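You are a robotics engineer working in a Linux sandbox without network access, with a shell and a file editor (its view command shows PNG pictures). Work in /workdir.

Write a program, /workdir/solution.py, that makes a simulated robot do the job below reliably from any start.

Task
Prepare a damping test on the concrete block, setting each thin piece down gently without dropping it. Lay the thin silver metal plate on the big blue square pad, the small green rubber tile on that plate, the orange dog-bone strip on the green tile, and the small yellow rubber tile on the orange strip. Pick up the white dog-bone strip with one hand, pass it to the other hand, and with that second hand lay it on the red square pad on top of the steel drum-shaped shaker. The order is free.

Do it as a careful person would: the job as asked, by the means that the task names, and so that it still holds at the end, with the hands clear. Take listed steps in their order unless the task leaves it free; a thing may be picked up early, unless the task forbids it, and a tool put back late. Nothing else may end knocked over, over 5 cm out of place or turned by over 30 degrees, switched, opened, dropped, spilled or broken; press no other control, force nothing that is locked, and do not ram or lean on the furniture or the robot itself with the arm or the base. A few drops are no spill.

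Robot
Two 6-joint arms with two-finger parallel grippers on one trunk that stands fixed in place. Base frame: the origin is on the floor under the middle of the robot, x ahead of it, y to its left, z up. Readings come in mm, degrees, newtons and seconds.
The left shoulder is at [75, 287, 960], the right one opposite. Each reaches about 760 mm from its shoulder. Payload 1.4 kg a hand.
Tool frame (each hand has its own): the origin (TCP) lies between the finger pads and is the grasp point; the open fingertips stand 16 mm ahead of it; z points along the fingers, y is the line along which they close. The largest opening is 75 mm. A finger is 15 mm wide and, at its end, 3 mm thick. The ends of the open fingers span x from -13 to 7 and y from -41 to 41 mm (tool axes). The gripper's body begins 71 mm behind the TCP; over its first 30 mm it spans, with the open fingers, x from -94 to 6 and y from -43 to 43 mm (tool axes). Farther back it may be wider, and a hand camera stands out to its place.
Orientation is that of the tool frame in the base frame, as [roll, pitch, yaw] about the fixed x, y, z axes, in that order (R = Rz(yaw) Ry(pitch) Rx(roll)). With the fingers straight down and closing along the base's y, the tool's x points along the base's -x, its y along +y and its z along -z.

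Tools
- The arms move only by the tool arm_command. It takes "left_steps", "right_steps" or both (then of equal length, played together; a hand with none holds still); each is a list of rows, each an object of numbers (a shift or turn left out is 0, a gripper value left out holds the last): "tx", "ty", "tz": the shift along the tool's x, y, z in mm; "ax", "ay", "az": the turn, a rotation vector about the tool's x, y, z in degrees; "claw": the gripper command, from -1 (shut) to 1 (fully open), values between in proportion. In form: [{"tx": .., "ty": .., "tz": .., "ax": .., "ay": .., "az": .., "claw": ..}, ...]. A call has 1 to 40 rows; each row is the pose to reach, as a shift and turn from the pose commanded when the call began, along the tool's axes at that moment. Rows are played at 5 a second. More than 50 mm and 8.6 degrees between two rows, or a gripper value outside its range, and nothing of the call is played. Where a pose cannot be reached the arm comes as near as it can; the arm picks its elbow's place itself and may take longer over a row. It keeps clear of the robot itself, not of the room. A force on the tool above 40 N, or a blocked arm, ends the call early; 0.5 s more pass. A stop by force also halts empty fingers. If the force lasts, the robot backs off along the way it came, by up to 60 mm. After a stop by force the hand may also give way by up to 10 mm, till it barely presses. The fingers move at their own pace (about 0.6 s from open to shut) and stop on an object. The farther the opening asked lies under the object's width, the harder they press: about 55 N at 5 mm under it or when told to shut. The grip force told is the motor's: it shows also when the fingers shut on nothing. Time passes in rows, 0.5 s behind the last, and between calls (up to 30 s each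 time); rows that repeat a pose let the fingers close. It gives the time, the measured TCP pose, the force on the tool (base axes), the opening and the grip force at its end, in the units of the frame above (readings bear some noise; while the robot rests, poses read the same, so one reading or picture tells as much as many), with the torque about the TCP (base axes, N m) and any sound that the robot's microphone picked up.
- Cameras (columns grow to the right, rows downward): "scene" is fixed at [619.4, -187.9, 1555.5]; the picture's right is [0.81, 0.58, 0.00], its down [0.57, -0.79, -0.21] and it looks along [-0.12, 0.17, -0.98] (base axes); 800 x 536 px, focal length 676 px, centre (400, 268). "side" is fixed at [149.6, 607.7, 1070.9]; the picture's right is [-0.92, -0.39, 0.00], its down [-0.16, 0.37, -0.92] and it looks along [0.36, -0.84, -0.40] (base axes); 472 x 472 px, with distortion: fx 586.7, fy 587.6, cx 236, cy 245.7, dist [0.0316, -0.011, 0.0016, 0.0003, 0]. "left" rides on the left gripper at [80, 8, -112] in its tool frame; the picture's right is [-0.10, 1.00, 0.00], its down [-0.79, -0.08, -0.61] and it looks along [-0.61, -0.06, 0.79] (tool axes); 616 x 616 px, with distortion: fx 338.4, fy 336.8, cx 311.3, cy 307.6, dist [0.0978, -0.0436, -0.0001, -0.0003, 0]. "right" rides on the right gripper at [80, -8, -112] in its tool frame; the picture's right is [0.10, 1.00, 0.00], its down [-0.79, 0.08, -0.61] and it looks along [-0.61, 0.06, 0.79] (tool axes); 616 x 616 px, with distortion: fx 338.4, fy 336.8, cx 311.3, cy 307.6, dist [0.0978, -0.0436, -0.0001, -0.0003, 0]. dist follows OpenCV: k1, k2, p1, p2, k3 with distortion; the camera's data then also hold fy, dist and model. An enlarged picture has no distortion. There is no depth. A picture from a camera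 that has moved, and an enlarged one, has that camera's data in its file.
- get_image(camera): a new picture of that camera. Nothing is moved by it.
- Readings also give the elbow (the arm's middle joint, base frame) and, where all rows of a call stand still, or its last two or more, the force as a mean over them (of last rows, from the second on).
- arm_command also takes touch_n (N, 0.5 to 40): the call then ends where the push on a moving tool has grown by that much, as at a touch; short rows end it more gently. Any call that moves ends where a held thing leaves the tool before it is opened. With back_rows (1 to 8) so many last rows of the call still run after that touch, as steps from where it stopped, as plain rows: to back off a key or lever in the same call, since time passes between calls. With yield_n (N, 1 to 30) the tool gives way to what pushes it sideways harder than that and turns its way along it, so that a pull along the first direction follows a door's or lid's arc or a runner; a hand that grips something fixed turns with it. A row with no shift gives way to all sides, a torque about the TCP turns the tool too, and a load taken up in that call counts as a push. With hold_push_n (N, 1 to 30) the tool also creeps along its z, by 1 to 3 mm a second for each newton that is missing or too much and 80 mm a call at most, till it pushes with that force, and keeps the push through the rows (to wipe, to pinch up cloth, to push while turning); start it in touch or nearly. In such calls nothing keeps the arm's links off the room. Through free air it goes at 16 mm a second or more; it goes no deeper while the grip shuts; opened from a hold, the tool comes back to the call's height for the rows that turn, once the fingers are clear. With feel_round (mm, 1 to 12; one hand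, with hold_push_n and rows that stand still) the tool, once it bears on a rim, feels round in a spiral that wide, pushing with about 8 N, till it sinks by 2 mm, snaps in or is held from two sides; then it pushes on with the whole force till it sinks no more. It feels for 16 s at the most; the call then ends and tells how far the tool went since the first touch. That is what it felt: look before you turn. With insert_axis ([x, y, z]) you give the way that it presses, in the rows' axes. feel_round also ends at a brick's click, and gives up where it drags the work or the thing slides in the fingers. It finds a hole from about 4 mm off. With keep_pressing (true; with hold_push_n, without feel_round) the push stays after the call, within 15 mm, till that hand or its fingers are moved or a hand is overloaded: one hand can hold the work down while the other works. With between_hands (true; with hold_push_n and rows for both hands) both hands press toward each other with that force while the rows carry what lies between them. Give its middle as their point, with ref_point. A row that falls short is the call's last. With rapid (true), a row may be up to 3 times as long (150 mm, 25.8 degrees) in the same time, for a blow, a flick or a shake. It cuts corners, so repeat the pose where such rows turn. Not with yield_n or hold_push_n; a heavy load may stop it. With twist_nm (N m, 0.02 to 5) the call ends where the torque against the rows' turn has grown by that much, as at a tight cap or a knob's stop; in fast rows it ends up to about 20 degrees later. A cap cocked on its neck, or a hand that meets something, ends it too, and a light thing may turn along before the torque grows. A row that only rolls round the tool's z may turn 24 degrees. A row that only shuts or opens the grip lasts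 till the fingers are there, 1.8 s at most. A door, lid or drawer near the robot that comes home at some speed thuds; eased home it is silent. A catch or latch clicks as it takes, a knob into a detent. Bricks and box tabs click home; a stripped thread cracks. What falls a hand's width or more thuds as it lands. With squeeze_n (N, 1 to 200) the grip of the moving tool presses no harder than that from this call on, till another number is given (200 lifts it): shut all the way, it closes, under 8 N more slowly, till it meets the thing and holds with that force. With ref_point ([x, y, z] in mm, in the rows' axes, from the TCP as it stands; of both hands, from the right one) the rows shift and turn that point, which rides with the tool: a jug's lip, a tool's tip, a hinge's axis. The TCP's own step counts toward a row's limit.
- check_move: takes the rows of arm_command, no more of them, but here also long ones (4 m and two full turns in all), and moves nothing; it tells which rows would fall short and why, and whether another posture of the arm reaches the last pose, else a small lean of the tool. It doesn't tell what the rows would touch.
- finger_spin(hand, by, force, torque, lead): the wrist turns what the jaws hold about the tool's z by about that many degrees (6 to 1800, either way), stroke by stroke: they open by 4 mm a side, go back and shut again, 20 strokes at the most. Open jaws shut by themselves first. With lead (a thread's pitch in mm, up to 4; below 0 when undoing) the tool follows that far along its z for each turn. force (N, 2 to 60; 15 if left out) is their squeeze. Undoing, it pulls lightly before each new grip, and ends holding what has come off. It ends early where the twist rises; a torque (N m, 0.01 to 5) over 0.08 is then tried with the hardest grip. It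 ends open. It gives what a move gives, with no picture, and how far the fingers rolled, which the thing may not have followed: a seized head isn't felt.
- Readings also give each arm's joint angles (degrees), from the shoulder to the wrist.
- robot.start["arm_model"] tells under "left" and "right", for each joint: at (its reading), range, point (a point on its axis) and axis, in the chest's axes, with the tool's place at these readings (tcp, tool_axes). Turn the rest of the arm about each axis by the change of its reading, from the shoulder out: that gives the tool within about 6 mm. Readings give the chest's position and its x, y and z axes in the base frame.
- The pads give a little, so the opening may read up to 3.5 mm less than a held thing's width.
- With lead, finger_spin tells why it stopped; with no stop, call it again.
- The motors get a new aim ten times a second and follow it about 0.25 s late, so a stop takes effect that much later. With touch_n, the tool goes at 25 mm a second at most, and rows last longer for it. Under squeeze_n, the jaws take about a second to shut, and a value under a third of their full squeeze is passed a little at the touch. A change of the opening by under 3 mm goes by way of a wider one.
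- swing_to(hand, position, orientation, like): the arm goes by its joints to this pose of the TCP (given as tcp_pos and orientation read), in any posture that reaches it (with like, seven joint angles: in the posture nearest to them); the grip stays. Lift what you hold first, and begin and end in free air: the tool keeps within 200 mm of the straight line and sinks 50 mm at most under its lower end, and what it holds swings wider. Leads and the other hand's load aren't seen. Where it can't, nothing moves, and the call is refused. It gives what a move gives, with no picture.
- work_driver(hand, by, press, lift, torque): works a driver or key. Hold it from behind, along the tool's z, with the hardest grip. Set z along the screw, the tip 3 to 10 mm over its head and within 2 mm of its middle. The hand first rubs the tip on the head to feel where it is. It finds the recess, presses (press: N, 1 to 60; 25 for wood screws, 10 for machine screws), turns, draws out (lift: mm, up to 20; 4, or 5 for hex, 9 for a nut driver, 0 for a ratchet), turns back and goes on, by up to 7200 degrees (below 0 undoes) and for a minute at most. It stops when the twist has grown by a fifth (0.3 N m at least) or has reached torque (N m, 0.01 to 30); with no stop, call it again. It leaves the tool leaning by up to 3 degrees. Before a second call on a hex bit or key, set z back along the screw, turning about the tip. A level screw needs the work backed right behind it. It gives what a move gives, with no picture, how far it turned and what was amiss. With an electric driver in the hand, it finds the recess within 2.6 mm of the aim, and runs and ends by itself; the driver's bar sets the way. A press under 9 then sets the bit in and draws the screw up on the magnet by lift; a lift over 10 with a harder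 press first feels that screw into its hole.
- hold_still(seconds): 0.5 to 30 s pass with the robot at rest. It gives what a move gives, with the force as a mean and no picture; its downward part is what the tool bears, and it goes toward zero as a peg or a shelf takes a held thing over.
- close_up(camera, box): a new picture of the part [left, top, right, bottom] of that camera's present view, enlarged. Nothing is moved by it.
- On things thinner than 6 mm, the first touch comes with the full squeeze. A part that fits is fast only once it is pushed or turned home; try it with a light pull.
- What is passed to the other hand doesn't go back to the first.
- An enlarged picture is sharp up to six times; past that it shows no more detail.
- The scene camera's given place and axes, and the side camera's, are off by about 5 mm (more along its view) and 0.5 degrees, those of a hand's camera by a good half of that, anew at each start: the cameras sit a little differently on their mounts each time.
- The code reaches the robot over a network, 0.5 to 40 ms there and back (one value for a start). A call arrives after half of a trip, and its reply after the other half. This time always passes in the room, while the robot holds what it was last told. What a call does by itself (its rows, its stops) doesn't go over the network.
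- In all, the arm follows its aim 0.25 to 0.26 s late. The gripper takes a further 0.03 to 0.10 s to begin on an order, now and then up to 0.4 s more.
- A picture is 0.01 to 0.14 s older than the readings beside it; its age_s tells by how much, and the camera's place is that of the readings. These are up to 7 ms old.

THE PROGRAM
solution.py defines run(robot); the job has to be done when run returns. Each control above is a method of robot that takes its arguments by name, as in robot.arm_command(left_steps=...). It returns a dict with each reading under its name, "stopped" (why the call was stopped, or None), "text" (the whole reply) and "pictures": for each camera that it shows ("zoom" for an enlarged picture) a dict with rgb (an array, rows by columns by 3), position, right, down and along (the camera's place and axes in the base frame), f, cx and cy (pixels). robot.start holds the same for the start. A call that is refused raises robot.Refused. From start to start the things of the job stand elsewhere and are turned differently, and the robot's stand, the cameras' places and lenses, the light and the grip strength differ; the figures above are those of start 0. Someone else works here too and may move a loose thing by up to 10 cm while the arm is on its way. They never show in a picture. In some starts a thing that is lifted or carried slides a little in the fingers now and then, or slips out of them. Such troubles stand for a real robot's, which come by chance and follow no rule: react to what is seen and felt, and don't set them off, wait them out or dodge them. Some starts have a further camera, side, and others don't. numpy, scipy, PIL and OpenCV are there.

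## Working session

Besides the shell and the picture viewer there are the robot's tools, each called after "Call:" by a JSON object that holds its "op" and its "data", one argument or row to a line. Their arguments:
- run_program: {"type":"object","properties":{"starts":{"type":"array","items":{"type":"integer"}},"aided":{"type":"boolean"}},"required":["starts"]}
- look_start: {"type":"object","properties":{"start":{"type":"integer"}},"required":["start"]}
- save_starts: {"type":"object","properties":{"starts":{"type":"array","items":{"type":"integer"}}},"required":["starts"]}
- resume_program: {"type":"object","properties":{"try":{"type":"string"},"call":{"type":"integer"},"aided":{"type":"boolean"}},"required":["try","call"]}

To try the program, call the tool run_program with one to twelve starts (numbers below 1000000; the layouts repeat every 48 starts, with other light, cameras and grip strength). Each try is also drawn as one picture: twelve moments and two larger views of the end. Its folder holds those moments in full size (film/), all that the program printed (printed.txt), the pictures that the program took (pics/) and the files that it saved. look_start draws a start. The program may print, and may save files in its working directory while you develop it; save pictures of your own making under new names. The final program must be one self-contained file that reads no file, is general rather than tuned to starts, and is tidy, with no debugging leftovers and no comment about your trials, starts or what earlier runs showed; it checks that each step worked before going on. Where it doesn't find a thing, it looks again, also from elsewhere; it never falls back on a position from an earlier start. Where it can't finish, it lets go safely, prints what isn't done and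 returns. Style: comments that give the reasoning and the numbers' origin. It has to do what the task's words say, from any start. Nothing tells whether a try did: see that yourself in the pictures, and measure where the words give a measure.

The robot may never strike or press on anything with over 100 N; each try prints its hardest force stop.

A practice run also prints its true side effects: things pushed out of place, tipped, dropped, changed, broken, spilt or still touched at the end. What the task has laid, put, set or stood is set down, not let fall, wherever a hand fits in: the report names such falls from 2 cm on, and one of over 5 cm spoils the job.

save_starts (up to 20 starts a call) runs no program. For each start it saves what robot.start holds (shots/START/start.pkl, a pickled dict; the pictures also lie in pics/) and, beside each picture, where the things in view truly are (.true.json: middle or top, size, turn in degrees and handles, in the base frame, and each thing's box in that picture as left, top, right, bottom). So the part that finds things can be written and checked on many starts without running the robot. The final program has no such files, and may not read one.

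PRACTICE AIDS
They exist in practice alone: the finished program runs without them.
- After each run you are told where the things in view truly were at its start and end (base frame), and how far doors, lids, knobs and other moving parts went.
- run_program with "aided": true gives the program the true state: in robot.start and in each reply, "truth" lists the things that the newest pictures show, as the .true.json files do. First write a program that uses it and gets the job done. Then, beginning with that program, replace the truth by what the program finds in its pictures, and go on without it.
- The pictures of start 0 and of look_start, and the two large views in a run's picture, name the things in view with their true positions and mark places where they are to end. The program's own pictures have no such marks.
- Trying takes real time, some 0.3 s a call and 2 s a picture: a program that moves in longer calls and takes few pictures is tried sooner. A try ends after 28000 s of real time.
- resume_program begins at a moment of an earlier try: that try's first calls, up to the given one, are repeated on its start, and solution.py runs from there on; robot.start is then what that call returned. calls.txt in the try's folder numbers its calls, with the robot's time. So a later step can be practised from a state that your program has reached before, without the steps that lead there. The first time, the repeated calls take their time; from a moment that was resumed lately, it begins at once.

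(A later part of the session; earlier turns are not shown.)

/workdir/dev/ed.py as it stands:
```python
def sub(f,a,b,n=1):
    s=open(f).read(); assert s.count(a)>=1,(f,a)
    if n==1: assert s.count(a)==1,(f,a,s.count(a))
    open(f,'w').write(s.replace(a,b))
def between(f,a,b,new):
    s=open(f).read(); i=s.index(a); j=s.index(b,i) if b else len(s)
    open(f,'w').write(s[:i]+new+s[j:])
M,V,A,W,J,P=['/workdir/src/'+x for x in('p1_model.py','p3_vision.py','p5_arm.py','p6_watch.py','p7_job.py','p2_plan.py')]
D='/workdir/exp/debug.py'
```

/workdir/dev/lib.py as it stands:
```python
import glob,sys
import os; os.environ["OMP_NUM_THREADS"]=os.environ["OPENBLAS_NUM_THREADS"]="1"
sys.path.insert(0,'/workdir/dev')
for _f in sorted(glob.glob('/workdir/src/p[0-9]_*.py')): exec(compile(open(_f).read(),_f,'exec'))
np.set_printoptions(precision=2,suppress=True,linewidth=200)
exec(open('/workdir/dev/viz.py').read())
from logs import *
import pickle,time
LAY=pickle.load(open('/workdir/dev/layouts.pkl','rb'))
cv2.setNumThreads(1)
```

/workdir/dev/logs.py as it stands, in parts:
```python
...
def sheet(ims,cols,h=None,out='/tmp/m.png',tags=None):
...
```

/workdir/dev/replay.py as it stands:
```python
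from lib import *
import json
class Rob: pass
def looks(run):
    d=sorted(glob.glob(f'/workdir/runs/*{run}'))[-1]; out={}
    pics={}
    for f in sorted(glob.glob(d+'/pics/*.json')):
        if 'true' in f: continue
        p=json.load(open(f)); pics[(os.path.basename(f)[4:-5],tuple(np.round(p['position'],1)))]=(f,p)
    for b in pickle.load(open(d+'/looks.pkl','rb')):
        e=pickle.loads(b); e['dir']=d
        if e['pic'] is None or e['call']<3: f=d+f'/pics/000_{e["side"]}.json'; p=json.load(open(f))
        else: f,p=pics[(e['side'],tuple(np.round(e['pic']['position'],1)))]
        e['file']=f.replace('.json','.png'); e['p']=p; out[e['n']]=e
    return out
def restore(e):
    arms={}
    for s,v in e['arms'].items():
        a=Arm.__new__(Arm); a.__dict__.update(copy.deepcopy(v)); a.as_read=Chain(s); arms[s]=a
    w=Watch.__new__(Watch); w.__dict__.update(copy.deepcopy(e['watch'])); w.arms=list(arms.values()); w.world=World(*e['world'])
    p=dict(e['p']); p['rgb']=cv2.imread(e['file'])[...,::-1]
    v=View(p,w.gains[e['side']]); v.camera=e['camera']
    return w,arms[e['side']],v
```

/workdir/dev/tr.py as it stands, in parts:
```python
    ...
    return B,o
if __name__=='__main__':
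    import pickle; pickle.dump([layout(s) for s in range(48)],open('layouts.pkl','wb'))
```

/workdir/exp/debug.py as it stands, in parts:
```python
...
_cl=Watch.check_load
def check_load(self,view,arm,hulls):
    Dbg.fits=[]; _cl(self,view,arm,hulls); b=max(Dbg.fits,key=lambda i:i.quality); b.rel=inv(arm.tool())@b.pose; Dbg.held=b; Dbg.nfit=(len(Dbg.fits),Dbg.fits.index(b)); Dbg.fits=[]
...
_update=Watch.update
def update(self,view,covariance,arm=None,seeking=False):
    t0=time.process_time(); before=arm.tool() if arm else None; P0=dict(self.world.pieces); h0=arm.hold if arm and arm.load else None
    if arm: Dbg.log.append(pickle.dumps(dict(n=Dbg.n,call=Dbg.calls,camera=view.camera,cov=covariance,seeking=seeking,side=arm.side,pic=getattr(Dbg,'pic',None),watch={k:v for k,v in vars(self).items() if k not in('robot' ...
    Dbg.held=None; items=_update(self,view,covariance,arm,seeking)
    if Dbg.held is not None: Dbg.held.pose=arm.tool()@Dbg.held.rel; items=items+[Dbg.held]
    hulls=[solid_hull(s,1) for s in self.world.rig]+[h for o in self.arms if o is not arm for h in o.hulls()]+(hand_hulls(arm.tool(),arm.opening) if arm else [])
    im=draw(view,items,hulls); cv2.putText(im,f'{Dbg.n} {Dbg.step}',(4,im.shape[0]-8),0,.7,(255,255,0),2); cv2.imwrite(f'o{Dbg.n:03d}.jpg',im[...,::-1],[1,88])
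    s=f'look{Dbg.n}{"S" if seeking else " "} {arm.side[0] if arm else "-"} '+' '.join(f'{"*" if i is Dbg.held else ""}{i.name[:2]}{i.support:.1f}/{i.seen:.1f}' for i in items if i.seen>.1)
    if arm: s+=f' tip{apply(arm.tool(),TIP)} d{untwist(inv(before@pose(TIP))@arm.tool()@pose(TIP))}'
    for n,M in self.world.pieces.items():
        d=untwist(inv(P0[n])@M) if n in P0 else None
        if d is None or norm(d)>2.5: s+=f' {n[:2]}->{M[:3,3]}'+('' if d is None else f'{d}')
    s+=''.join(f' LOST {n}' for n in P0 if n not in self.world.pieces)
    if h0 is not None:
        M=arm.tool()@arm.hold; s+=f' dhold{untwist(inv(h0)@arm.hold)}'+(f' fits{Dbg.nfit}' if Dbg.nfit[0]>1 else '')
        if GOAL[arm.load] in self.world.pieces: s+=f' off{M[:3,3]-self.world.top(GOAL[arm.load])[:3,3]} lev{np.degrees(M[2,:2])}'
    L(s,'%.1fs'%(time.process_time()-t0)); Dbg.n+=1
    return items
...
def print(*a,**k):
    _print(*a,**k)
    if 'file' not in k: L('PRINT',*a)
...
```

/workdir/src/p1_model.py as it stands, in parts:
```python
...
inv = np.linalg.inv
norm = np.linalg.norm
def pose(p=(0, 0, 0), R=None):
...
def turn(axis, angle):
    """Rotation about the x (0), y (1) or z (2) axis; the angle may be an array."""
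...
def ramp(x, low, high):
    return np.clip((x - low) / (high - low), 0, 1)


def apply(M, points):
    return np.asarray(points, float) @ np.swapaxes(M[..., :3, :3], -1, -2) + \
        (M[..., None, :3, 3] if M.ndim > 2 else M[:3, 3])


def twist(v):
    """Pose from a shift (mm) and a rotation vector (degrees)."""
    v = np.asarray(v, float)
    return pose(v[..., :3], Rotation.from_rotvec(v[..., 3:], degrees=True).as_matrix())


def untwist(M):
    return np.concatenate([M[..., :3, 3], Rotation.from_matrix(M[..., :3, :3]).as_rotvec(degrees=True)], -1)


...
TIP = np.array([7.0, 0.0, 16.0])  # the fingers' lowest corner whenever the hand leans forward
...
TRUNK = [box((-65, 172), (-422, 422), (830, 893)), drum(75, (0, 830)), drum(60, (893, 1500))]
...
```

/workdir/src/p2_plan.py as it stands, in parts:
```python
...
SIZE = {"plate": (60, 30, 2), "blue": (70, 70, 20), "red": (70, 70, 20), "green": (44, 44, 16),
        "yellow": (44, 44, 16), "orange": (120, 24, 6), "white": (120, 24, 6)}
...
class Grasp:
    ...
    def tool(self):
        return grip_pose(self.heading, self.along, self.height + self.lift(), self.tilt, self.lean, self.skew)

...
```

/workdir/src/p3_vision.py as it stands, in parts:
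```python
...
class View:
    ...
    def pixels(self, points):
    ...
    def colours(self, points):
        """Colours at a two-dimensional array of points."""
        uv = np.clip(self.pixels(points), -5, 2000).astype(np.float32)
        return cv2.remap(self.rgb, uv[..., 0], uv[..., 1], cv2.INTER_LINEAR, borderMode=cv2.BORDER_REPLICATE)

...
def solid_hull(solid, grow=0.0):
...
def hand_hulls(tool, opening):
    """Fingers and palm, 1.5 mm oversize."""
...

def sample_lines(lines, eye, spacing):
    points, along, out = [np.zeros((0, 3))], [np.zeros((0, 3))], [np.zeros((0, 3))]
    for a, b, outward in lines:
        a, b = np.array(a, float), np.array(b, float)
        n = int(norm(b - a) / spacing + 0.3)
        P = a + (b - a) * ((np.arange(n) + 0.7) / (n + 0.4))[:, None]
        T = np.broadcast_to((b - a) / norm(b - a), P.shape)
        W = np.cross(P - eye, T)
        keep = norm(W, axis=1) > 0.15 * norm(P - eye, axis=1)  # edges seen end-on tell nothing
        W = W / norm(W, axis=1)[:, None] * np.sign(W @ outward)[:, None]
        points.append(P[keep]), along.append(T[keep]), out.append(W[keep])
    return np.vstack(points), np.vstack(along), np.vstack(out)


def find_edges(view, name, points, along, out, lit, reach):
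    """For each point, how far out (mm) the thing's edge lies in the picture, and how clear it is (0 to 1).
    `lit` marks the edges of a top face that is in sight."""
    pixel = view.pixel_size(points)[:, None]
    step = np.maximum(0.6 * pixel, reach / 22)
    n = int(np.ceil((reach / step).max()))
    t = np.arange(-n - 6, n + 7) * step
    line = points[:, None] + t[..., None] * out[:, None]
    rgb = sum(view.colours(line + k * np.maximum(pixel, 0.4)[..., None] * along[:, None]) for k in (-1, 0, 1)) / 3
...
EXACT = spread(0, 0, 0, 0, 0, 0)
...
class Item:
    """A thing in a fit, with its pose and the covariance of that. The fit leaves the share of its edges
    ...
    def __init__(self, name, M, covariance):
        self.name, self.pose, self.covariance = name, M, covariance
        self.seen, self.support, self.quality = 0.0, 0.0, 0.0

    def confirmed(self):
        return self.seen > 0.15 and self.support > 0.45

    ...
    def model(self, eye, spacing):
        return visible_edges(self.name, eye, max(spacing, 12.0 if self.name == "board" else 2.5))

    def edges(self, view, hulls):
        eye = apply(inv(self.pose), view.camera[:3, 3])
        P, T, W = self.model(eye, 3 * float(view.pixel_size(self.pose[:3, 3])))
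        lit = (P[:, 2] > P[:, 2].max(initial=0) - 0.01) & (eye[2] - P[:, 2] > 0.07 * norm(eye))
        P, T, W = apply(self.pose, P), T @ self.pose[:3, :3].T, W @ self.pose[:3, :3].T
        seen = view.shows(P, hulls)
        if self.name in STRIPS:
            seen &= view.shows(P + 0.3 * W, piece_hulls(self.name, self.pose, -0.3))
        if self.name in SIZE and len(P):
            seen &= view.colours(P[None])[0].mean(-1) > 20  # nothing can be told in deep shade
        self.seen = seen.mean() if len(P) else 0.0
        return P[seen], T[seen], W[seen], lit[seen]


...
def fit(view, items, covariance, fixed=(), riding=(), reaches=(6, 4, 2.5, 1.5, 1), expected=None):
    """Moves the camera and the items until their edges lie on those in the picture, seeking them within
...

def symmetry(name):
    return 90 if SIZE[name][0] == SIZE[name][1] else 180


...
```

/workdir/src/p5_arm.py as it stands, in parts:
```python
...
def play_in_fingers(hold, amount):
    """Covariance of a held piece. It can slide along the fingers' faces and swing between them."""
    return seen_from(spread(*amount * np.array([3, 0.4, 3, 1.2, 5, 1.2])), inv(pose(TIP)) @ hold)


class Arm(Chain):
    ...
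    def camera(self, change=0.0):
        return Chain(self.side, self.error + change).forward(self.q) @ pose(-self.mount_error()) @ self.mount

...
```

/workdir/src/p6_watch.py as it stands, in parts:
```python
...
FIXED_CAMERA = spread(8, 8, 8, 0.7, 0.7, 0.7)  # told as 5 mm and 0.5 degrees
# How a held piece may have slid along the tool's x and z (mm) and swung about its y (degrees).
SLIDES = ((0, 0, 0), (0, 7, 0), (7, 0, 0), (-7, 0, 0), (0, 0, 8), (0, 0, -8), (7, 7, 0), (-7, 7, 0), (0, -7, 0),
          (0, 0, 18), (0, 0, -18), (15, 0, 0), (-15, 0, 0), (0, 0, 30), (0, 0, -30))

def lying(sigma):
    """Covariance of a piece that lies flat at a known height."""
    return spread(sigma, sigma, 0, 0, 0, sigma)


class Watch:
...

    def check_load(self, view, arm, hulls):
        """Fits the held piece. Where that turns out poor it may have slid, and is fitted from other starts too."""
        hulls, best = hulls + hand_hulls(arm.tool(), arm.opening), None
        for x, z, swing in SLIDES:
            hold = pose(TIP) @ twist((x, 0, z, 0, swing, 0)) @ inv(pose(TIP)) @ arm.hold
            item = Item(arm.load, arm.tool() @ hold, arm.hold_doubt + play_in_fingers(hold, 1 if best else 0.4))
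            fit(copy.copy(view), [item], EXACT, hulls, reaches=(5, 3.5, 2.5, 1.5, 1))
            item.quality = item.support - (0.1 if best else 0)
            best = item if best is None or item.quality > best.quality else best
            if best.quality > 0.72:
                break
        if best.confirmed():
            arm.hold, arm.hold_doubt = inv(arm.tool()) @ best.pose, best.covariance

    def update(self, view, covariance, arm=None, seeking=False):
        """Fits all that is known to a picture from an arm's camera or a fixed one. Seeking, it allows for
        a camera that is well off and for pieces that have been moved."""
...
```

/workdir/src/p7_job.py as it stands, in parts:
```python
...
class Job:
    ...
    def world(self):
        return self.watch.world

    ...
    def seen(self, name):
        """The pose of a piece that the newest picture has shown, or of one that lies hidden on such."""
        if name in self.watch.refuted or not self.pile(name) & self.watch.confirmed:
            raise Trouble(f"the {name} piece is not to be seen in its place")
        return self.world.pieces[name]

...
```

View /tmp/m.png

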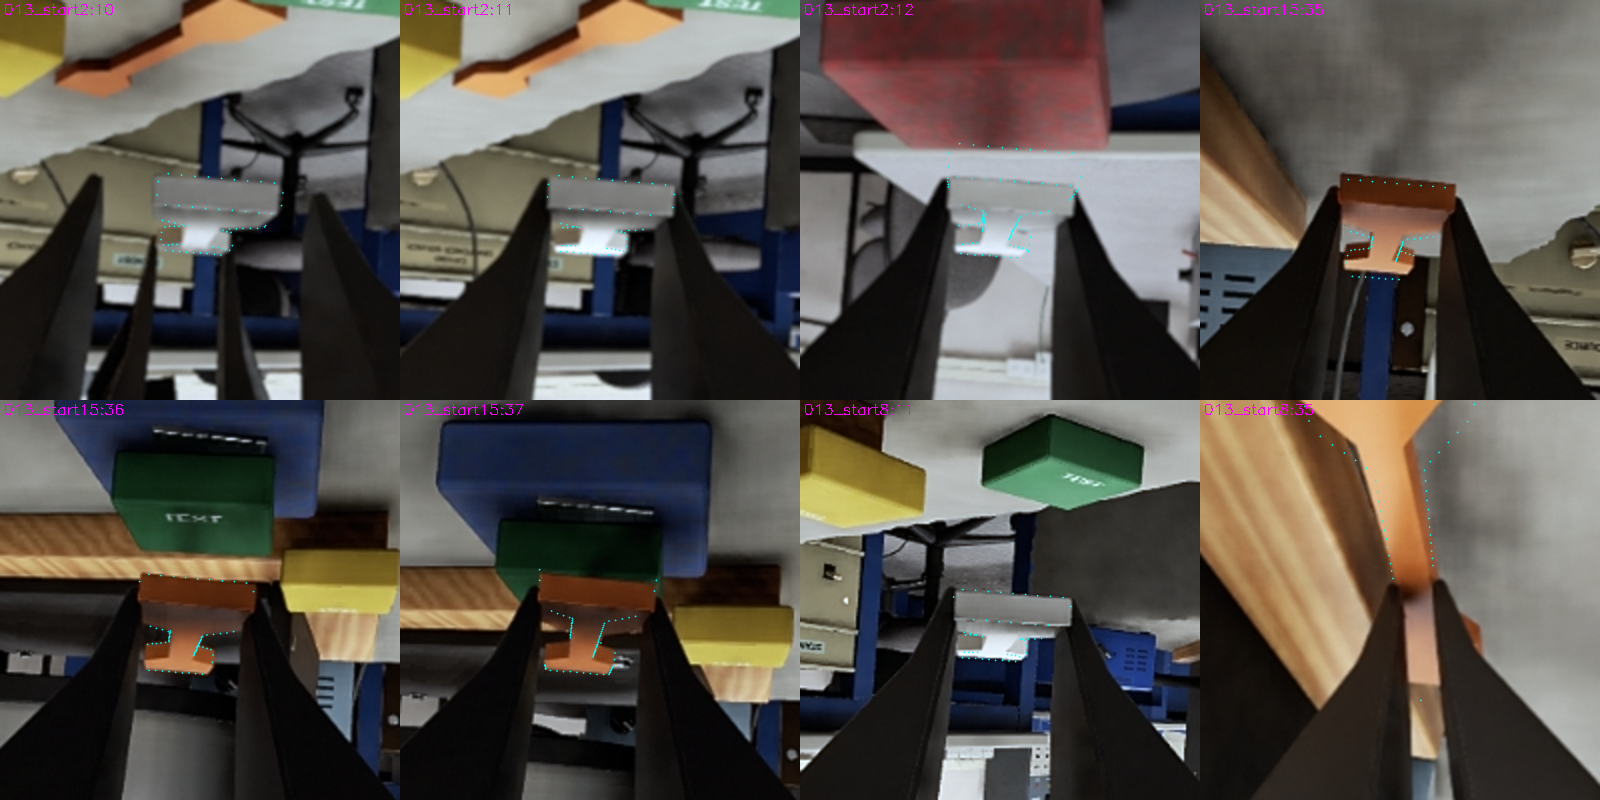

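```bash
cd /workdir; python3 - <<'E'
import sys; sys.path.insert(0,'dev')
from ed import *
between(V,'def sample_lines','def find_edges','''def sample_lines(lines, eye, spacing):
    """Points that are evenly spaced as seen from the eye."""
    points, along, out = [np.zeros((0, 3))], [np.zeros((0, 3))], [np.zeros((0, 3))]
    for a, b, outward in lines:
        a, b = np.array(a, float), np.array(b, float)
        W = np.cross(a - eye, b - a)
        n = int(norm(W) / norm((a + b) / 2 - eye) / spacing + 0.5)
        if n:
            points.append(a + (b - a) * ((np.arange(n) + 0.7) / (n + 0.4))[:, None])
            along.append(np.tile((b - a) / norm(b - a), (n, 1)))
            out.append(np.tile(W / norm(W) * np.sign(W @ outward), (n, 1)))
    return np.vstack(points), np.vstack(along), np.vstack(out)


''')
sub(V,'''            seen &= view.colours(P[None])[0].mean(-1) > 20  # nothing can be told in deep shade''','''            seen &= view.colours(np.stack([P - W, P + W])).mean(-1).max(0) > 20  # nothing can be told in deep shade''')
sub(V,'''max(spacing, 12.0 if self.name == "board" else 2.5))''','''max(spacing, 12.0 if self.name == "board" else 2.0))''')
between(W,'    def check_load','    def update(','''    def check_load(self, view, arm, hulls):
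        """Fits the held piece. Where that turns out poor it may have slid, and is fitted from other starts too."""
        hulls, best = hulls + hand_hulls(arm.tool(), arm.opening), None
        for x, z, swing in SLIDES:
            hold = pose(TIP) @ twist((x, 0, z, 0, swing, 0)) @ inv(pose(TIP)) @ arm.hold
            item = Item(arm.load, arm.tool() @ hold, arm.hold_doubt + play_in_fingers(hold, 1 if best else 0.3))
            fit(copy.copy(view), [item], EXACT, hulls, reaches=(4, 2.5, 1.5, 1, 1))
            item.quality = item.support - 0.2 * bool(best) - norm((x, z, swing)) / 200
            if best is None or item.quality > best.quality and item.seen > 0.4:
                best = item
            if best.quality > 0.7:
                break
        if best.confirmed():
            arm.hold, arm.hold_doubt = inv(arm.tool()) @ best.pose, best.covariance

''')
E
cd dev; (python3 t_load.py 1 013_start2 013_start15 013_start8 > /tmp/a.txt & python3 t_load.py 2 013_start13 012_start10 013_start5 > /tmp/b.txt; wait); grep -v bad /tmp/a.txt /tmp/b.txt | cut -d: -f2-; grep -c bad /tmp/a.txt /tmp/b.txt
```

```text
013_start2 12 white sup 0.52 seen 0.86 [-0.1 -0.   0.   0.4 -0.1  0.1]
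013_start2 14 white sup 0.54 seen 0.87 [ 0.1  0.  -0.2  0.  -0.1  0. ]
013_start15 37 orange sup 0.61 seen 0.46 [ -3.9  -0.  -14.2  -0.1  18.9  -0. ]
013_start8 35 orange sup 0.53 seen 0.60 [-1.7 -0.7 -3.1  0.1 -1.   3.2]
013_start8 43 yellow sup 0.98 seen 0.87 [ 1.9  0.1 -5.2  0.6  0.2 -0.3]
time 0.20418303921109154 1.4576060771942139
white 24 [[6.2, 10.9, 16.6], [6.5, 11.5, 13.3]]
plate 12 [[2.4, 4.9, 5.9], [1.2, 18.2, 18.8]]
green 14 [[2.4, 6.8, 9.5], [1.2, 5.2, 14.7]]
orange 20 [[2.0, 6.7, 10.2], [0.6, 4.1, 8.7]]
yellow 14 [[1.3, 6.4, 11.6], [0.3, 1.0, 21.2]]
013_start13 20 plate sup 0.65 seen 0.92 [ 0.1 -0.3 -0.2 -0.   0.   0. ]
012_start10 7 white sup 0.65 seen 0.19 [-0.1  0.1 -0.2  0.  -0.3 -0.1]
012_start10 12 white sup 0.32 seen 0.84 [ 0.  0.  0. -0. -0.  0.]
time 0.15918338008043242 1.631253719329834
white 26 [[5.4, 21.8, 35.3], [3.5, 19.8, 31.5]]
plate 10 [[0.7, 2.6, 9.2], [0.6, 3.5, 4.3]]
green 14 [[0.5, 1.7, 3.1], [0.6, 3.1, 10.3]]
orange 20 [[1.5, 3.9, 5.4], [0.5, 4.3, 11.3]]
yellow 12 [[3.4, 7.9, 8.3], [1.0, 10.0, 11.6]]
/tmp/a.txt:30
/tmp/b.txt:22
```

```bash
cd /workdir; cat > dev/vl.py <<'E'
from replay import *
def show(v,it,hulls,k=4):
    im=np.clip(v.rgb,0,255).astype(np.uint8)[200:360,228:388]; im=cv2.resize(im,None,fx=k,fy=k,interpolation=cv2.INTER_CUBIC)
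    P,T,W,lit=copy.copy(it).edges(v,hulls); t,c=find_edges(v,it.name,P,T,W,lit,1.0)
    for p,w_,tt,cc in zip(P,W,t,c):
        f=lambda p:tuple((((v.pixels(p)-(228,200))+.5)*k-.5).round().astype(int))
        cv2.circle(im,f(p),2,(0,255,255) if cc>.3 and abs(tt)<.7 else (255,0,255),-1); cv2.line(im,f(p),f(p+w_*tt),(255,255,0))
    return im
if __name__=='__main__':
  ims=[];tags=[]
  for a in sys.argv[1:]:
    r,n=a.split(':'); w,arm,v=restore(looks(r)[int(n)]); hulls=[solid_hull(s,1) for s in w.world.rig+TRUNK]+[h for o in w.arms if o is not arm for h in o.hulls()]
    hh=hulls+hand_hulls(arm.tool(),arm.opening)
    it=Item(arm.load,arm.tool()@arm.hold,arm.hold_doubt+play_in_fingers(arm.hold,.3)); ims.append(show(v,it,hh)); tags.append(a)
    fit(copy.copy(v),[it],EXACT,hh,reaches=(4,2.5,1.5,1,1)); ims.append(show(v,it,hh)); tags.append('first %.2f'%it.support)
    w.check_load(v,arm,hulls); ims.append(show(v,Item(arm.load,arm.tool()@arm.hold,EXACT),hh)); tags.append('best')
  sheet(ims,3,480,tags=tags)
E
cd dev; python3 vl.py 013_start15:37 013_start8:35
```

```text
(no output)
```

View /tmp/m.png

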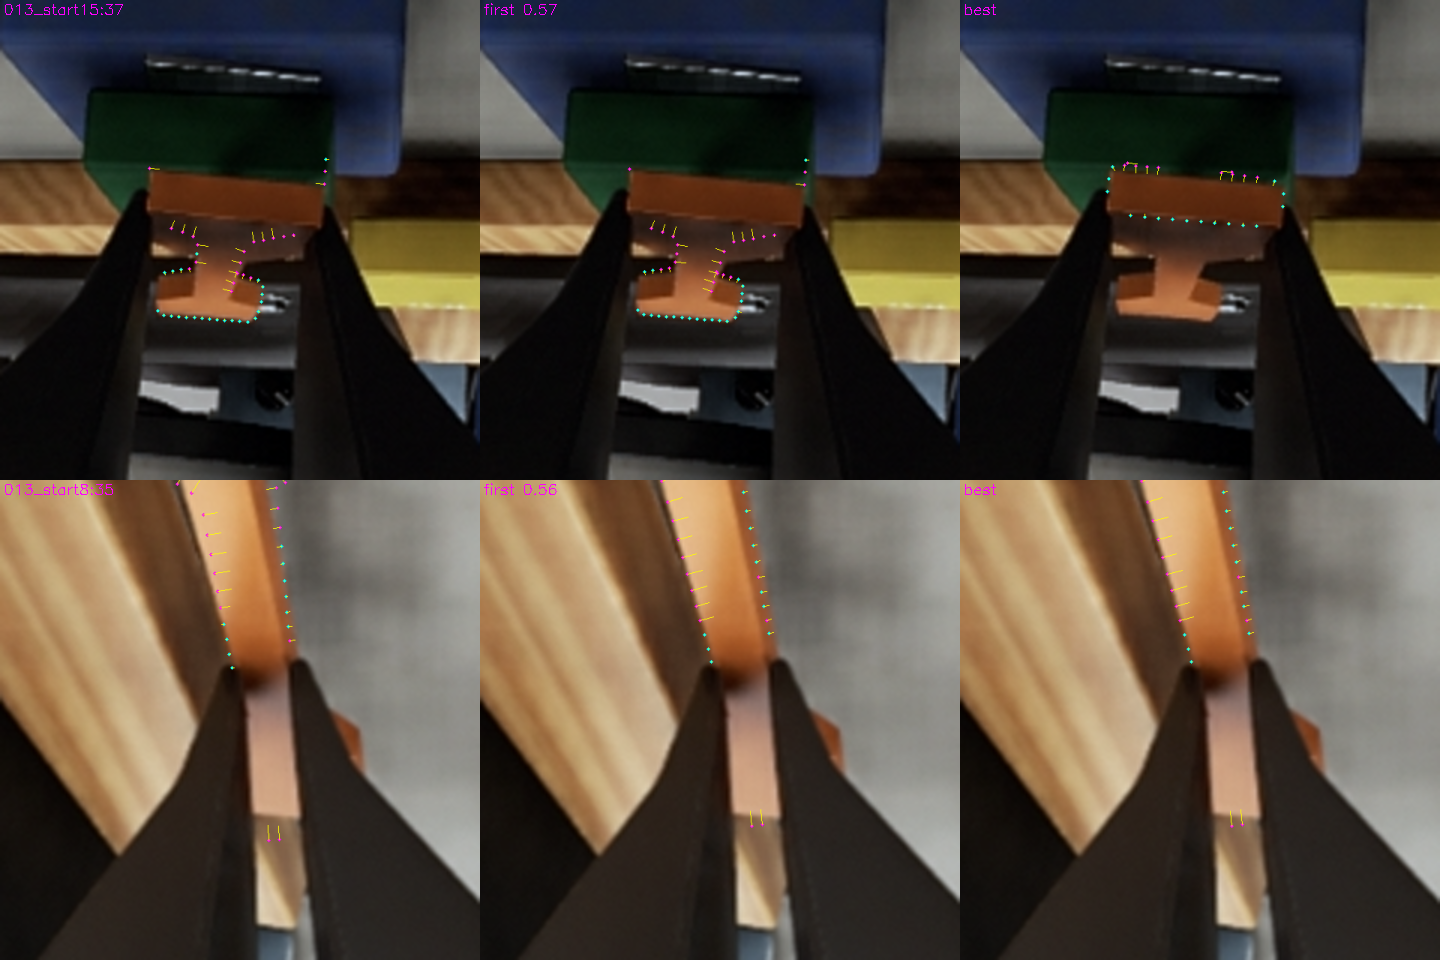

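```bash
cd /workdir; python3 - <<'E'
import sys; sys.path.insert(0,'dev')
from ed import *
between(W,'    def check_load','    def update(','''    def check_load(self, view, arm, hulls):
        """Fits the held piece. Where that turns out poor it may have slid or swung, and is searched for."""
        hulls = hulls + hand_hulls(arm.tool(), arm.opening)

        def fitted(M, play, reaches):
            item = Item(arm.load, M, arm.hold_doubt + play_in_fingers(arm.hold, play))
            fit(copy.copy(view), [item], EXACT, hulls, reaches=reaches)
            item.quality = item.count * (item.support - 0.35)  # a pose must not win by hiding its edges
            return item

        best = fitted(arm.tool() @ arm.hold, 0.4, (4, 2.5, 1.5, 1))
        if best.support < 0.75:
            tries = [fitted(arm.tool() @ slide @ arm.hold, 0.7, (2.5, 1.5)) for slide in SLIDES]
            for item in sorted(tries, key=lambda item: -item.quality)[:4]:
                item = fitted(item.pose, 1.5, (2.5, 1.5, 1, 1))
                if item.support > 0.7 and item.quality > 1.2 * best.quality + 3:
                    best = item
        if best.confirmed():
            arm.hold, arm.hold_doubt = inv(arm.tool()) @ best.pose, best.covariance

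''')
between(W,'# How a held piece','\n\ndef lying','''# How a held piece may have slid between the fingertips, across the camera's line of sight, and swung about them.
SLIDES = [pose(TIP) @ twist((0.87 * shift, 0, 0.5 * shift, 0, swing, 0)) @ inv(pose(TIP))
          for shift in range(-12, 13, 4) for swing in range(-30, 31, 6)]
''')
sub(V,'''        self.seen, self.support, self.quality = 0.0, 0.0, 0.0''','''        self.count, self.seen, self.support, self.quality = 0, 0.0, 0.0, 0.0''')
sub(V,'''        self.seen = seen.mean() if len(P) else 0.0''','''        self.count, self.seen = seen.sum(), seen.sum() / max(len(P), 1)''')
E
cd dev; (python3 t_load.py 1 013_start2 013_start15 013_start8 > /tmp/a.txt & python3 t_load.py 2 013_start13 012_start10 013_start5 > /tmp/b.txt; wait); cat /tmp/a.txt /tmp/b.txt | cut -c1-100
```

```text
   bad 013_start2 11 white [3. 1. 3.] [ 5.5  0.1 -2.2  0.4  2.6 -0.2]
   bad 013_start2 11 white [ 0.  2. -7.] [ 0.2 -0.2 -6.5  0.  -6.1  0.2]
013_start2 12 white sup 0.52 seen 0.86 [-0.1 -0.   0.   0.4 -0.1  0.1]
   bad 013_start2 12 white [-1. -2.  5.] [ 1.5 -0.  -1.8 -0.  -7.2  0. ]
   bad 013_start2 12 white [ 0. -1. -7.] [  0.5  -0.2 -14.3  -0.2 -13.    0.2]
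013_start2 14 white sup 0.72 seen 0.77 [-3.6 -0.1 -2.6  0.  -7.2  0.2]
   bad 013_start2 14 white [-1.  5.  9.] [-3.   0.7  4.4  0.6  4.6 -0.7]
   bad 013_start2 14 white [-14.  -8.  -2.] [-2.3  0.   8.7  0.6  0.3 -0. ]
   bad 013_start2 29 green [ 4. -4.  8.] [-0.1  4.5  3.8  4.1 -0.2  0.2]
   bad 013_start2 31 green [ 4. -7.  2.] [-0.1  5.4  4.5  4.  -0.1  0. ]
   bad 013_start15 11 white [ 3. 10. -9.] [  1.1  -0.6 -10.4  -0.3   9.5  -0.6]
013_start15 37 orange sup 1.00 seen 0.66 [ -2.7  -0.  -10.2  -0.   14.9  -0. ]
   bad 013_start15 37 orange [3. 5. 4.] [  0.5  -0.   12.9   0.2 -12.4  -0. ]
   bad 013_start15 44 yellow [  5. -11.   0.] [-11.1  -0.1   3.3  -0.1  -1.1   0.1]
   bad 013_start8 12 white [ 0. -1.  7.] [  1.5  -0.2 -15.4   0.7  -9.1   0.2]
   bad 013_start8 20 plate [  2.  -2. -18.] [-0.7  0.   3.7 -0.1 18.3  0. ]
   bad 013_start8 28 green [-8.  7. -5.] [ 7.2 -0.  -6.   0.  -5.9  0. ]
013_start8 35 orange sup 0.61 seen 0.61 [-2.5 -0.7 -3.1  0.1  0.6  3.4]
   bad 013_start8 35 orange [ 2. -1. -8.] [-1.8  0.1 -2.  -0.5 -7.7  0. ]
   bad 013_start8 35 orange [ 3. -7. -9.] [-5.1  0.3  2.8 -0.5 -9.3  0. ]
   bad 013_start8 38 orange [-12.  12.  -6.] [17.  -1.1 -7.3 -0.3 -6.3  0.3]
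013_start8 43 yellow sup 0.96 seen 0.87 [ 2.1  0.1 -5.2  0.6  0.2 -0.4]
time 0.5497586386544364 3.098123788833618
white 24 [[1.9, 10.0, 15.5], [0.4, 8.6, 13.0]]
plate 12 [[0.5, 3.6, 4.4], [0.4, 2.8, 18.3]]
green 14 [[1.3, 6.7, 9.4], [0.8, 4.1, 5.9]]
orange 20 [[2.0, 6.6, 18.5], [0.5, 7.9, 12.4]]
yellow 14 [[0.6, 3.4, 11.6], [0.3, 0.8, 1.1]]
   bad 013_start13 11 white [ 5. -1. -3.] [ 4.2  0.4 -5.3  0.5  1.7 -0. ]
012_start10 7 white sup 0.60 seen 0.21 [-0.1  0.1 -0.3 -0.  -0.4 -0.1]
   bad 012_start10 7 white [ 4. -0. -7.] [ 4.5 -0.3  5.5  0.1  8.1  0.2]
   bad 012_start10 7 white [-1. -4.  2.] [  9.3  -0.2 -29.   -0.2 -28.9   0.1]
012_start10 12 white sup 0.32 seen 0.84 [ 0.  0.  0. -0. -0.  0.]
   bad 012_start10 12 white [-4. -3. -7.] [-4.  -0.1 10.2  0.  -7.4 -0.1]
   bad 012_start10 13 white [-1.  2.  8.] [ 1.5  0.1 -6.3 -0.   8.2  0.1]
   bad 012_start10 13 white [ 3. 10.  3.] [ 8.2  0.  -1.  -0.   1.6  0. ]
   bad 012_start10 14 white [ 9. -4.  9.] [ -4.4   0.2 -17.8  -0.    8.8   0. ]
   bad 012_start10 14 white [ -5.   1. -18.] [-15.2  -0.4  37.7   0.4 -41.6  -0.3]
   bad 012_start10 21 plate [-3. -5. -5.] [ 0.1 -0.1  3.9 -0.2  7.1  0.2]
   bad 013_start5 38 orange [ -7.   2. -12.] [  4.8  -0.    2.6   0.4 -11.5   0.1]
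   bad 013_start5 38 orange [-2. -4. -4.] [ 0.1  0.2  4.9  0.2 -5.2  0.1]
   bad 013_start5 45 yellow [-1.  3. -6.] [ 0.  -3.7  1.2 -5.8  0.1  0. ]
   bad 013_start5 46 yellow [  4. -11.  -7.] [-0.1 13.1 -1.2 12.3 -0.2 -0. ]
time 0.19823095856643305 2.4858696460723877
white 26 [[3.8, 14.6, 40.6], [1.1, 8.5, 41.6]]
plate 10 [[0.6, 1.3, 3.9], [0.8, 2.2, 7.1]]
green 14 [[0.2, 1.8, 3.4], [0.4, 3.5, 4.8]]
orange 20 [[1.0, 2.5, 5.4], [0.5, 2.0, 11.5]]
yellow 12 [[0.8, 4.6, 13.1], [0.6, 5.3, 12.3]]
```

```bash
cd /workdir/dev; python3 vl.py 013_start15:37 013_start2:14; grep -E "look3[5-9]" ../runs/013_start15/trace.txt | cut -c1-260
```

```text
[102 196.9] look35  r bo1.0/0.2 *or0.8/0.6 tip[503.7 129.5 577.1] d[ 0.7 -0.1 -0.  -0.   0.1 -0. ] dhold[-0.9 -0.7 -1.5 -0.1  0.6 -0.8] off[114.  263.6 -11.9] lev[-0.1 -0. ] 0.5s
[104 208.3] look36S r bl1.0/0.6 ye1.0/1.0 gr1.0/0.8 bo1.0/0.4 *or0.6/0.7 tip[ 383.9 -126.3  618.3] d[-3.9 -1.5  1.4  0.1 -0.6 -0.1] dhold[-2.7  0.2 -1.9  0.1 -2.3  0.3] off[-1.1 -2.4 27.6] lev[ 2.3 -0.3] 1.1s
[106 211.4] look37  r bl1.0/0.6 ye1.0/0.6 pl0.9/0.2 gr0.7/0.4 bo0.9/0.3 *or0.4/0.6 tip[ 384.7 -123.   599.7] d[ 0.2 -0.4 -0.3  0.1 -0.   0. ] dhold[ 0.  0. -0.  0. -0. -0.] off[-0.4  0.8  6.8] lev[ 0.  -0.1] 0.5s
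[112 218.1] look38  r bl1.0/0.6 ye1.0/0.5 pl0.8/0.1 gr0.8/0.3 bo1.0/0.3 *or0.5/0.6 tip[ 386.9 -121.7  590.9] d[ 0.6 -0.2 -0.1  0.   0.  -0. ] dhold[-0.9  0.   0.2  0.   0.3  0. ] off[ 1.   1.6 -1. ] lev[ 0.5 -0. ] 0.4s
[115 222.5] look39S r bl0.9/0.7 ye1.0/1.0 pl0.1/0.1 gr0.9/0.7 or0.9/1.0 bo1.0/0.5 tip[ 389.1 -120.5  633.1] d[-1.   0.9  0.2 -0.1 -0.1 -0.1] 1.0s
```

View /tmp/m.png

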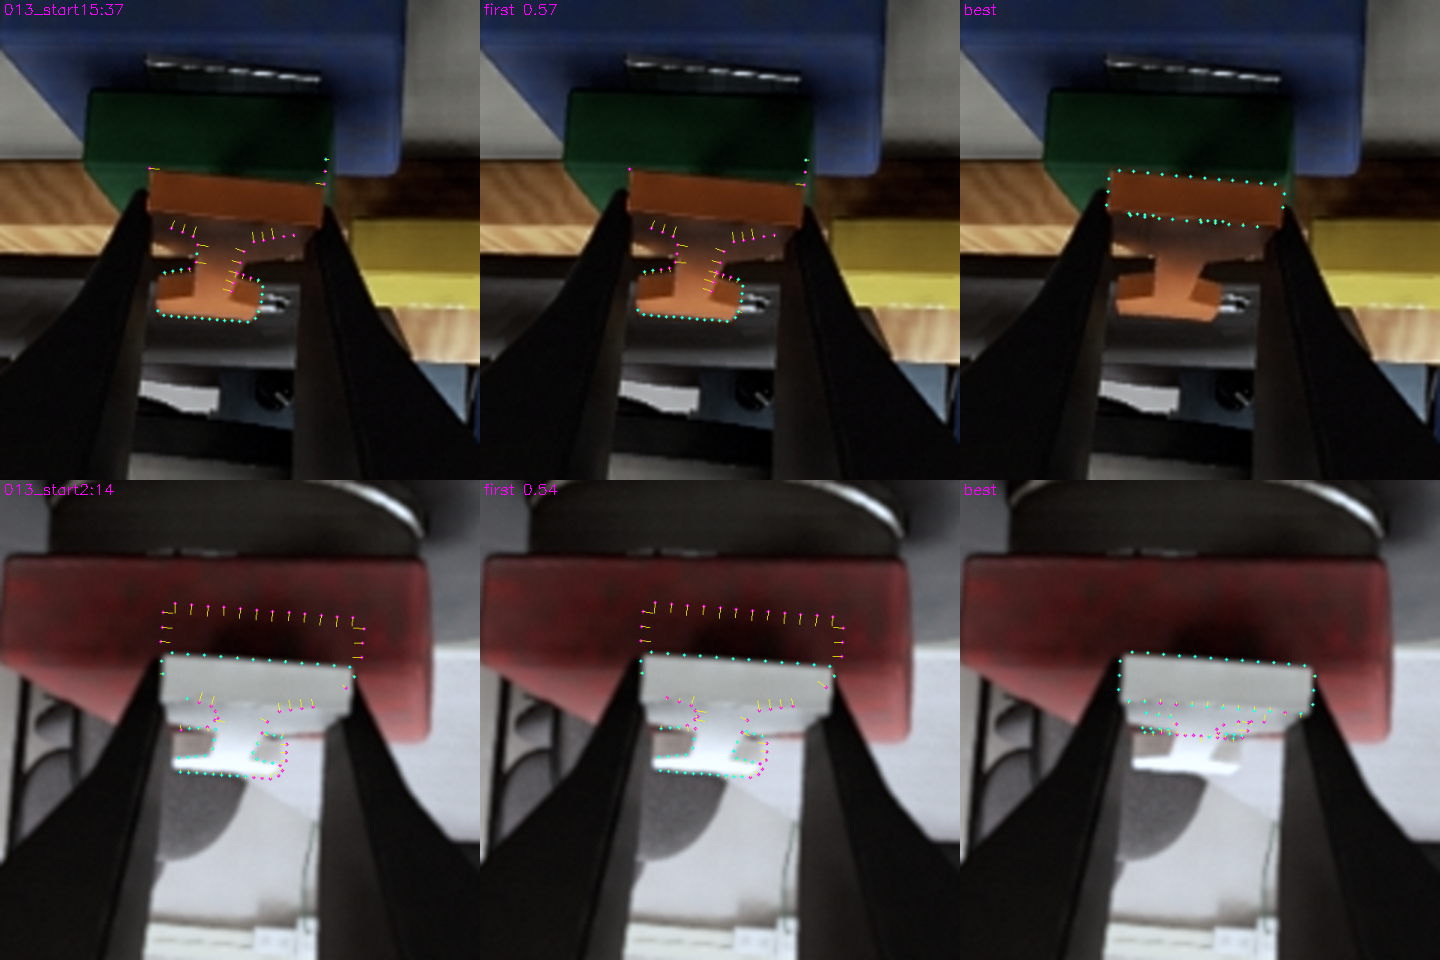

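```bash
cd /workdir; python3 - <<'E'
import sys; sys.path.insert(0,'dev')
from ed import *
between(W,'    def check_load','    def update(','''    def check_load(self, view, arm, hulls):
        """Fits the held piece. Where that turns out poor it may have slid or swung, and is searched for."""
        hulls = hulls + hand_hulls(arm.tool(), arm.opening)

        def fitted(M, play, reaches):
            item = Item(arm.load, M, arm.hold_doubt + play_in_fingers(arm.hold, play))
            fit(copy.copy(view), [item], EXACT, hulls, reaches=reaches)
            item.quality = item.count * (item.support - 0.35)  # a pose must not win by hiding its edges
            return item

        best = fitted(arm.tool() @ arm.hold, 0.4, (3.5, 2.5, 1.5, 1))
        if best.support < 0.7:
            wanted = 1.3 * best.quality + 4
            for M in search_hand(view, arm.load, arm.tool(), arm.hold, hulls):
                item = fitted(M, 1.5, (1.5, 1.5, 1, 1))
                if item.support > 0.7 and item.quality > wanted:
                    best, wanted = item, item.quality
        if best.confirmed():
            arm.hold, arm.hold_doubt = inv(arm.tool()) @ best.pose, best.covariance

''')
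between(W,'# How a held piece','\n\ndef lying','')
sub(V,'''def symmetry(name):''','''def search_hand(view, name, tool, hold, hulls):
    """The five likeliest poses of a held piece that has swung about the fingertips and slid between them."""
    shifts = np.arange(-12, 13, 1.5)
    steps = np.outer(shifts, tool[:3, :3] @ (0.87, 0, 0.5))  # across the camera's line of sight
    tries = []
    for swing in range(-30, 31, 2):
        item = Item(name, tool @ pose(TIP) @ turn(1, swing) @ pose(-TIP) @ hold, None)
        P, *rest = item.edges(view, hulls)
        eye = apply(inv(item.pose), view.camera[:3, 3]) - (0, 0, SIZE[name][2] / 2)
        if len(P) >= 5 and abs(eye[2]) > 14:  # seen edge-on, any piece's end face would fit
            _, clear = find_edges(view, name, np.vstack(P + steps[:, None]), *[np.concatenate([a] * len(steps)) for a in rest], 0.7)
            scores = (ramp(clear, 0.1, 0.5) - 0.35).reshape(len(steps), -1).sum(1) - (np.abs(shifts) + abs(swing)) / 5
            tries += [(score, pose(step) @ item.pose) for score, step in zip(scores, steps)]
    return [M for _, M in sorted(tries, key=lambda e: -e[0])[:5]]


def symmetry(name):''')
E
cd dev; cat > t_load.py <<'E'
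from replay import *
rng=np.random.default_rng(int(sys.argv[1]))
import collections
res=collections.defaultdict(list); t=[]
for r in sys.argv[2:]:
    last=None
    for n,e in looks(r).items():
        if not e['arms'][e['side']]['load']: continue
        w,arm,v=restore(e); hulls=[solid_hull(s,1) for s in w.world.rig+TRUNK]+[h for o in w.arms if o is not arm for h in o.hulls()]
        if last and last[:2]==(arm.side,arm.load): arm.hold,arm.hold_doubt=last[2:]
        h0=arm.hold; t0=time.time(); w.check_load(v,arm,hulls); t.append(time.time()-t0); h1,d1=arm.hold,arm.hold_doubt; last=(arm.side,arm.load,h1,d1)
        it=Item(arm.load,arm.tool()@h1,EXACT); fit(copy.copy(v),[it],EXACT,hulls+hand_hulls(arm.tool(),arm.opening),reaches=(1.5,))
        d=untwist(inv(h0)@h1)
        if it.support<.7 or norm(d[:3])>4: print(r,n,arm.load,'sup %.2f seen %.2f'%(it.support,it.seen),d.round(1))
        for k in range(2*(e['seeking'] and int(sys.argv[1])>0)):
            s=rng.normal(size=3)*(4,3,8); arm.hold=pose(TIP)@twist((s[0],0,s[1],0,s[2],0))@inv(pose(TIP))@h1; arm.hold_doubt=d1
            w.check_load(v,arm,hulls); w.check_load(v,arm,hulls); x=untwist(inv(h1)@arm.hold); res[arm.load].append((norm(x[:3]),norm(x[3:])))
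            if norm(x[:3])>6 or norm(x[3:])>5: print('   bad',r,n,arm.load,s.round(0),x.round(1))
print('time',np.mean(t),np.max(t))
for k,x in res.items(): print(k,len(x),np.percentile(x,[50,90,100],axis=0).T.round(1).tolist())
E
(python3 t_load.py 1 013_start2 013_start15 013_start8 013_start0 013_start4 013_start6 > /tmp/a.txt & python3 t_load.py 2 013_start13 012_start10 013_start5 013_start11 013_start14 013_start16 > /tmp/b.txt; wait); cat /tmp/a.txt /tmp/b.txt | cut -c1-100
```

```text
   bad 013_start15 20 plate [ 0.  1. -8.] [-1.3 -0.1  1.9  0.   8.3  0.1]
   bad 013_start8 20 plate [-1.  2. 10.] [ 0.9 -0.1 -2.4 -0.1 -7.8  0.4]
   bad 013_start8 20 plate [  2.  -3. -12.] [-0.3  0.1  3.4  0.  12.2 -0.3]
013_start8 35 orange sup 0.57 seen 0.61 [-2.1 -0.7 -3.1  0.1 -0.   3.3]
013_start8 43 yellow sup 0.96 seen 0.87 [ 2.   0.1 -5.2  0.6  0.2 -0.4]
   bad 013_start0 46 yellow [-7.  2. -5.] [ 0.  -4.7  1.8 -5.3 -0.2 -0.3]
   bad 013_start4 11 white [ 1. -1. 10.] [-1.2 -0.  -9.2 -0.1  8.9 -0.1]
   bad 013_start4 12 white [ 4. -8.  0.] [-6.3 -0.2  0.6 -0.   0.2 -0.2]
   bad 013_start4 12 white [-6.  3.  1.] [ 6.2  0.   2.5 -0.2  2.6  0. ]
   bad 013_start4 20 plate [ 2. -3. 15.] [-2.5 -0.   0.1 -0.2 10.   0.3]
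   bad 013_start4 21 plate [ -3.  -0. -10.] [ 0.7 -0.1  1.7 -0.1 -9.8 -0.2]
   bad 013_start4 45 yellow [-2. -4.  4.] [ 0.   1.4 -2.4  7.1  0.   0.4]
time 0.06490832349679766 1.4269673824310303
white 36 [[0.8, 5.5, 9.3], [0.3, 2.5, 8.9]]
plate 14 [[0.8, 2.6, 3.4], [0.5, 9.9, 12.2]]
green 16 [[0.3, 0.6, 1.6], [0.3, 0.4, 1.2]]
orange 12 [[0.7, 1.6, 2.9], [0.6, 1.9, 2.0]]
yellow 12 [[0.8, 2.8, 5.0], [0.4, 5.0, 7.1]]
013_start13 22 plate sup 0.64 seen 0.92 [ 0.  -0.2  0.  -0.1 -0.1  0.1]
   bad 013_start13 44 yellow [-2.  1. 14.] [-1.4 -0.  -2.6 -0.1 17.6 -0. ]
012_start10 7 white sup 0.60 seen 0.21 [-0.   0.1 -0.2 -0.  -0.3 -0.1]
   bad 012_start10 7 white [-3. -3. -5.] [-0.8  0.   8.5  0.1  4.5 -0. ]
   bad 012_start10 7 white [ 4. -1. 11.] [  3.9  -0.2 -10.4  -0.1 -11.6   0. ]
012_start10 12 white sup 0.33 seen 0.84 [ 0.  0.  0.  0.  0. -0.]
   bad 012_start10 12 white [ 0.  3. 19.] [  1.3   0.  -17.7  -0.1  19.    0. ]
   bad 012_start10 12 white [ 1. -1. -6.] [-1.4 -0.   4.6  0.  -6.2 -0. ]
   bad 013_start5 21 plate [ 4. -0. -8.] [-4.2 -0.   1.8 -0.2 -7.1 -0. ]
   bad 013_start5 37 orange [ -2.  -2. -11.] [ 1.4 -0.1  3.9  0.1 -6.6 -0.1]
   bad 013_start5 45 yellow [ 5. -2.  4.] [-0.1  0.3  3.2 -8.9  0.5 -0.1]
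   bad 013_start5 45 yellow [-2.  6. -0.] [ 0.  -6.1 -0.8 -1.3  0.1 -0. ]
   bad 013_start11 20 plate [-0. -4. -6.] [-0.3  0.1  4.5 -0.3 -9.   0.2]
013_start11 22 plate sup 0.66 seen 0.84 [1.1 0.  0.3 0.  0.6 0. ]
013_start11 35 orange sup 0.98 seen 0.51 [-3.8 -0.1 -1.8 -0.1 -0.3 -0.3]
013_start14 11 white sup 0.63 seen 0.74 [ 1.3  0.3  0.2  0.4  0.3 -0.2]
   bad 013_start14 11 white [-8.  1.  7.] [-6.8 -0.1 -0.9  0.2 -5.3  0.1]
   bad 013_start14 20 plate [ 6. -6.  4.] [-5.1  0.1  4.3 -0.1  2.  -0.2]
013_start14 22 plate sup 0.66 seen 0.80 [-0.7  0.   0.   0.  -1.3 -0.1]
013_start14 37 orange sup 0.97 seen 0.80 [-4.1 -0.1 -7.4  0.   0.5 -0.3]
   bad 013_start14 46 yellow [-4.  4. 11.] [-0.  -4.1 -3.  13.6  0.3 -0.5]
013_start16 6 white sup 0.70 seen 0.83 [ 0.4  0.4 -0.3  0.1  0.   0.2]
time 0.08273249523980276 1.3303041458129883
white 36 [[1.4, 5.8, 17.7], [0.3, 4.9, 19.0]]
plate 14 [[0.9, 4.6, 6.7], [0.7, 6.4, 9.0]]
green 12 [[0.3, 0.6, 4.0], [0.3, 0.6, 2.5]]
orange 14 [[0.6, 1.6, 4.1], [0.4, 1.2, 6.6]]
yellow 12 [[2.7, 5.0, 6.2], [1.0, 13.1, 17.6]]
```

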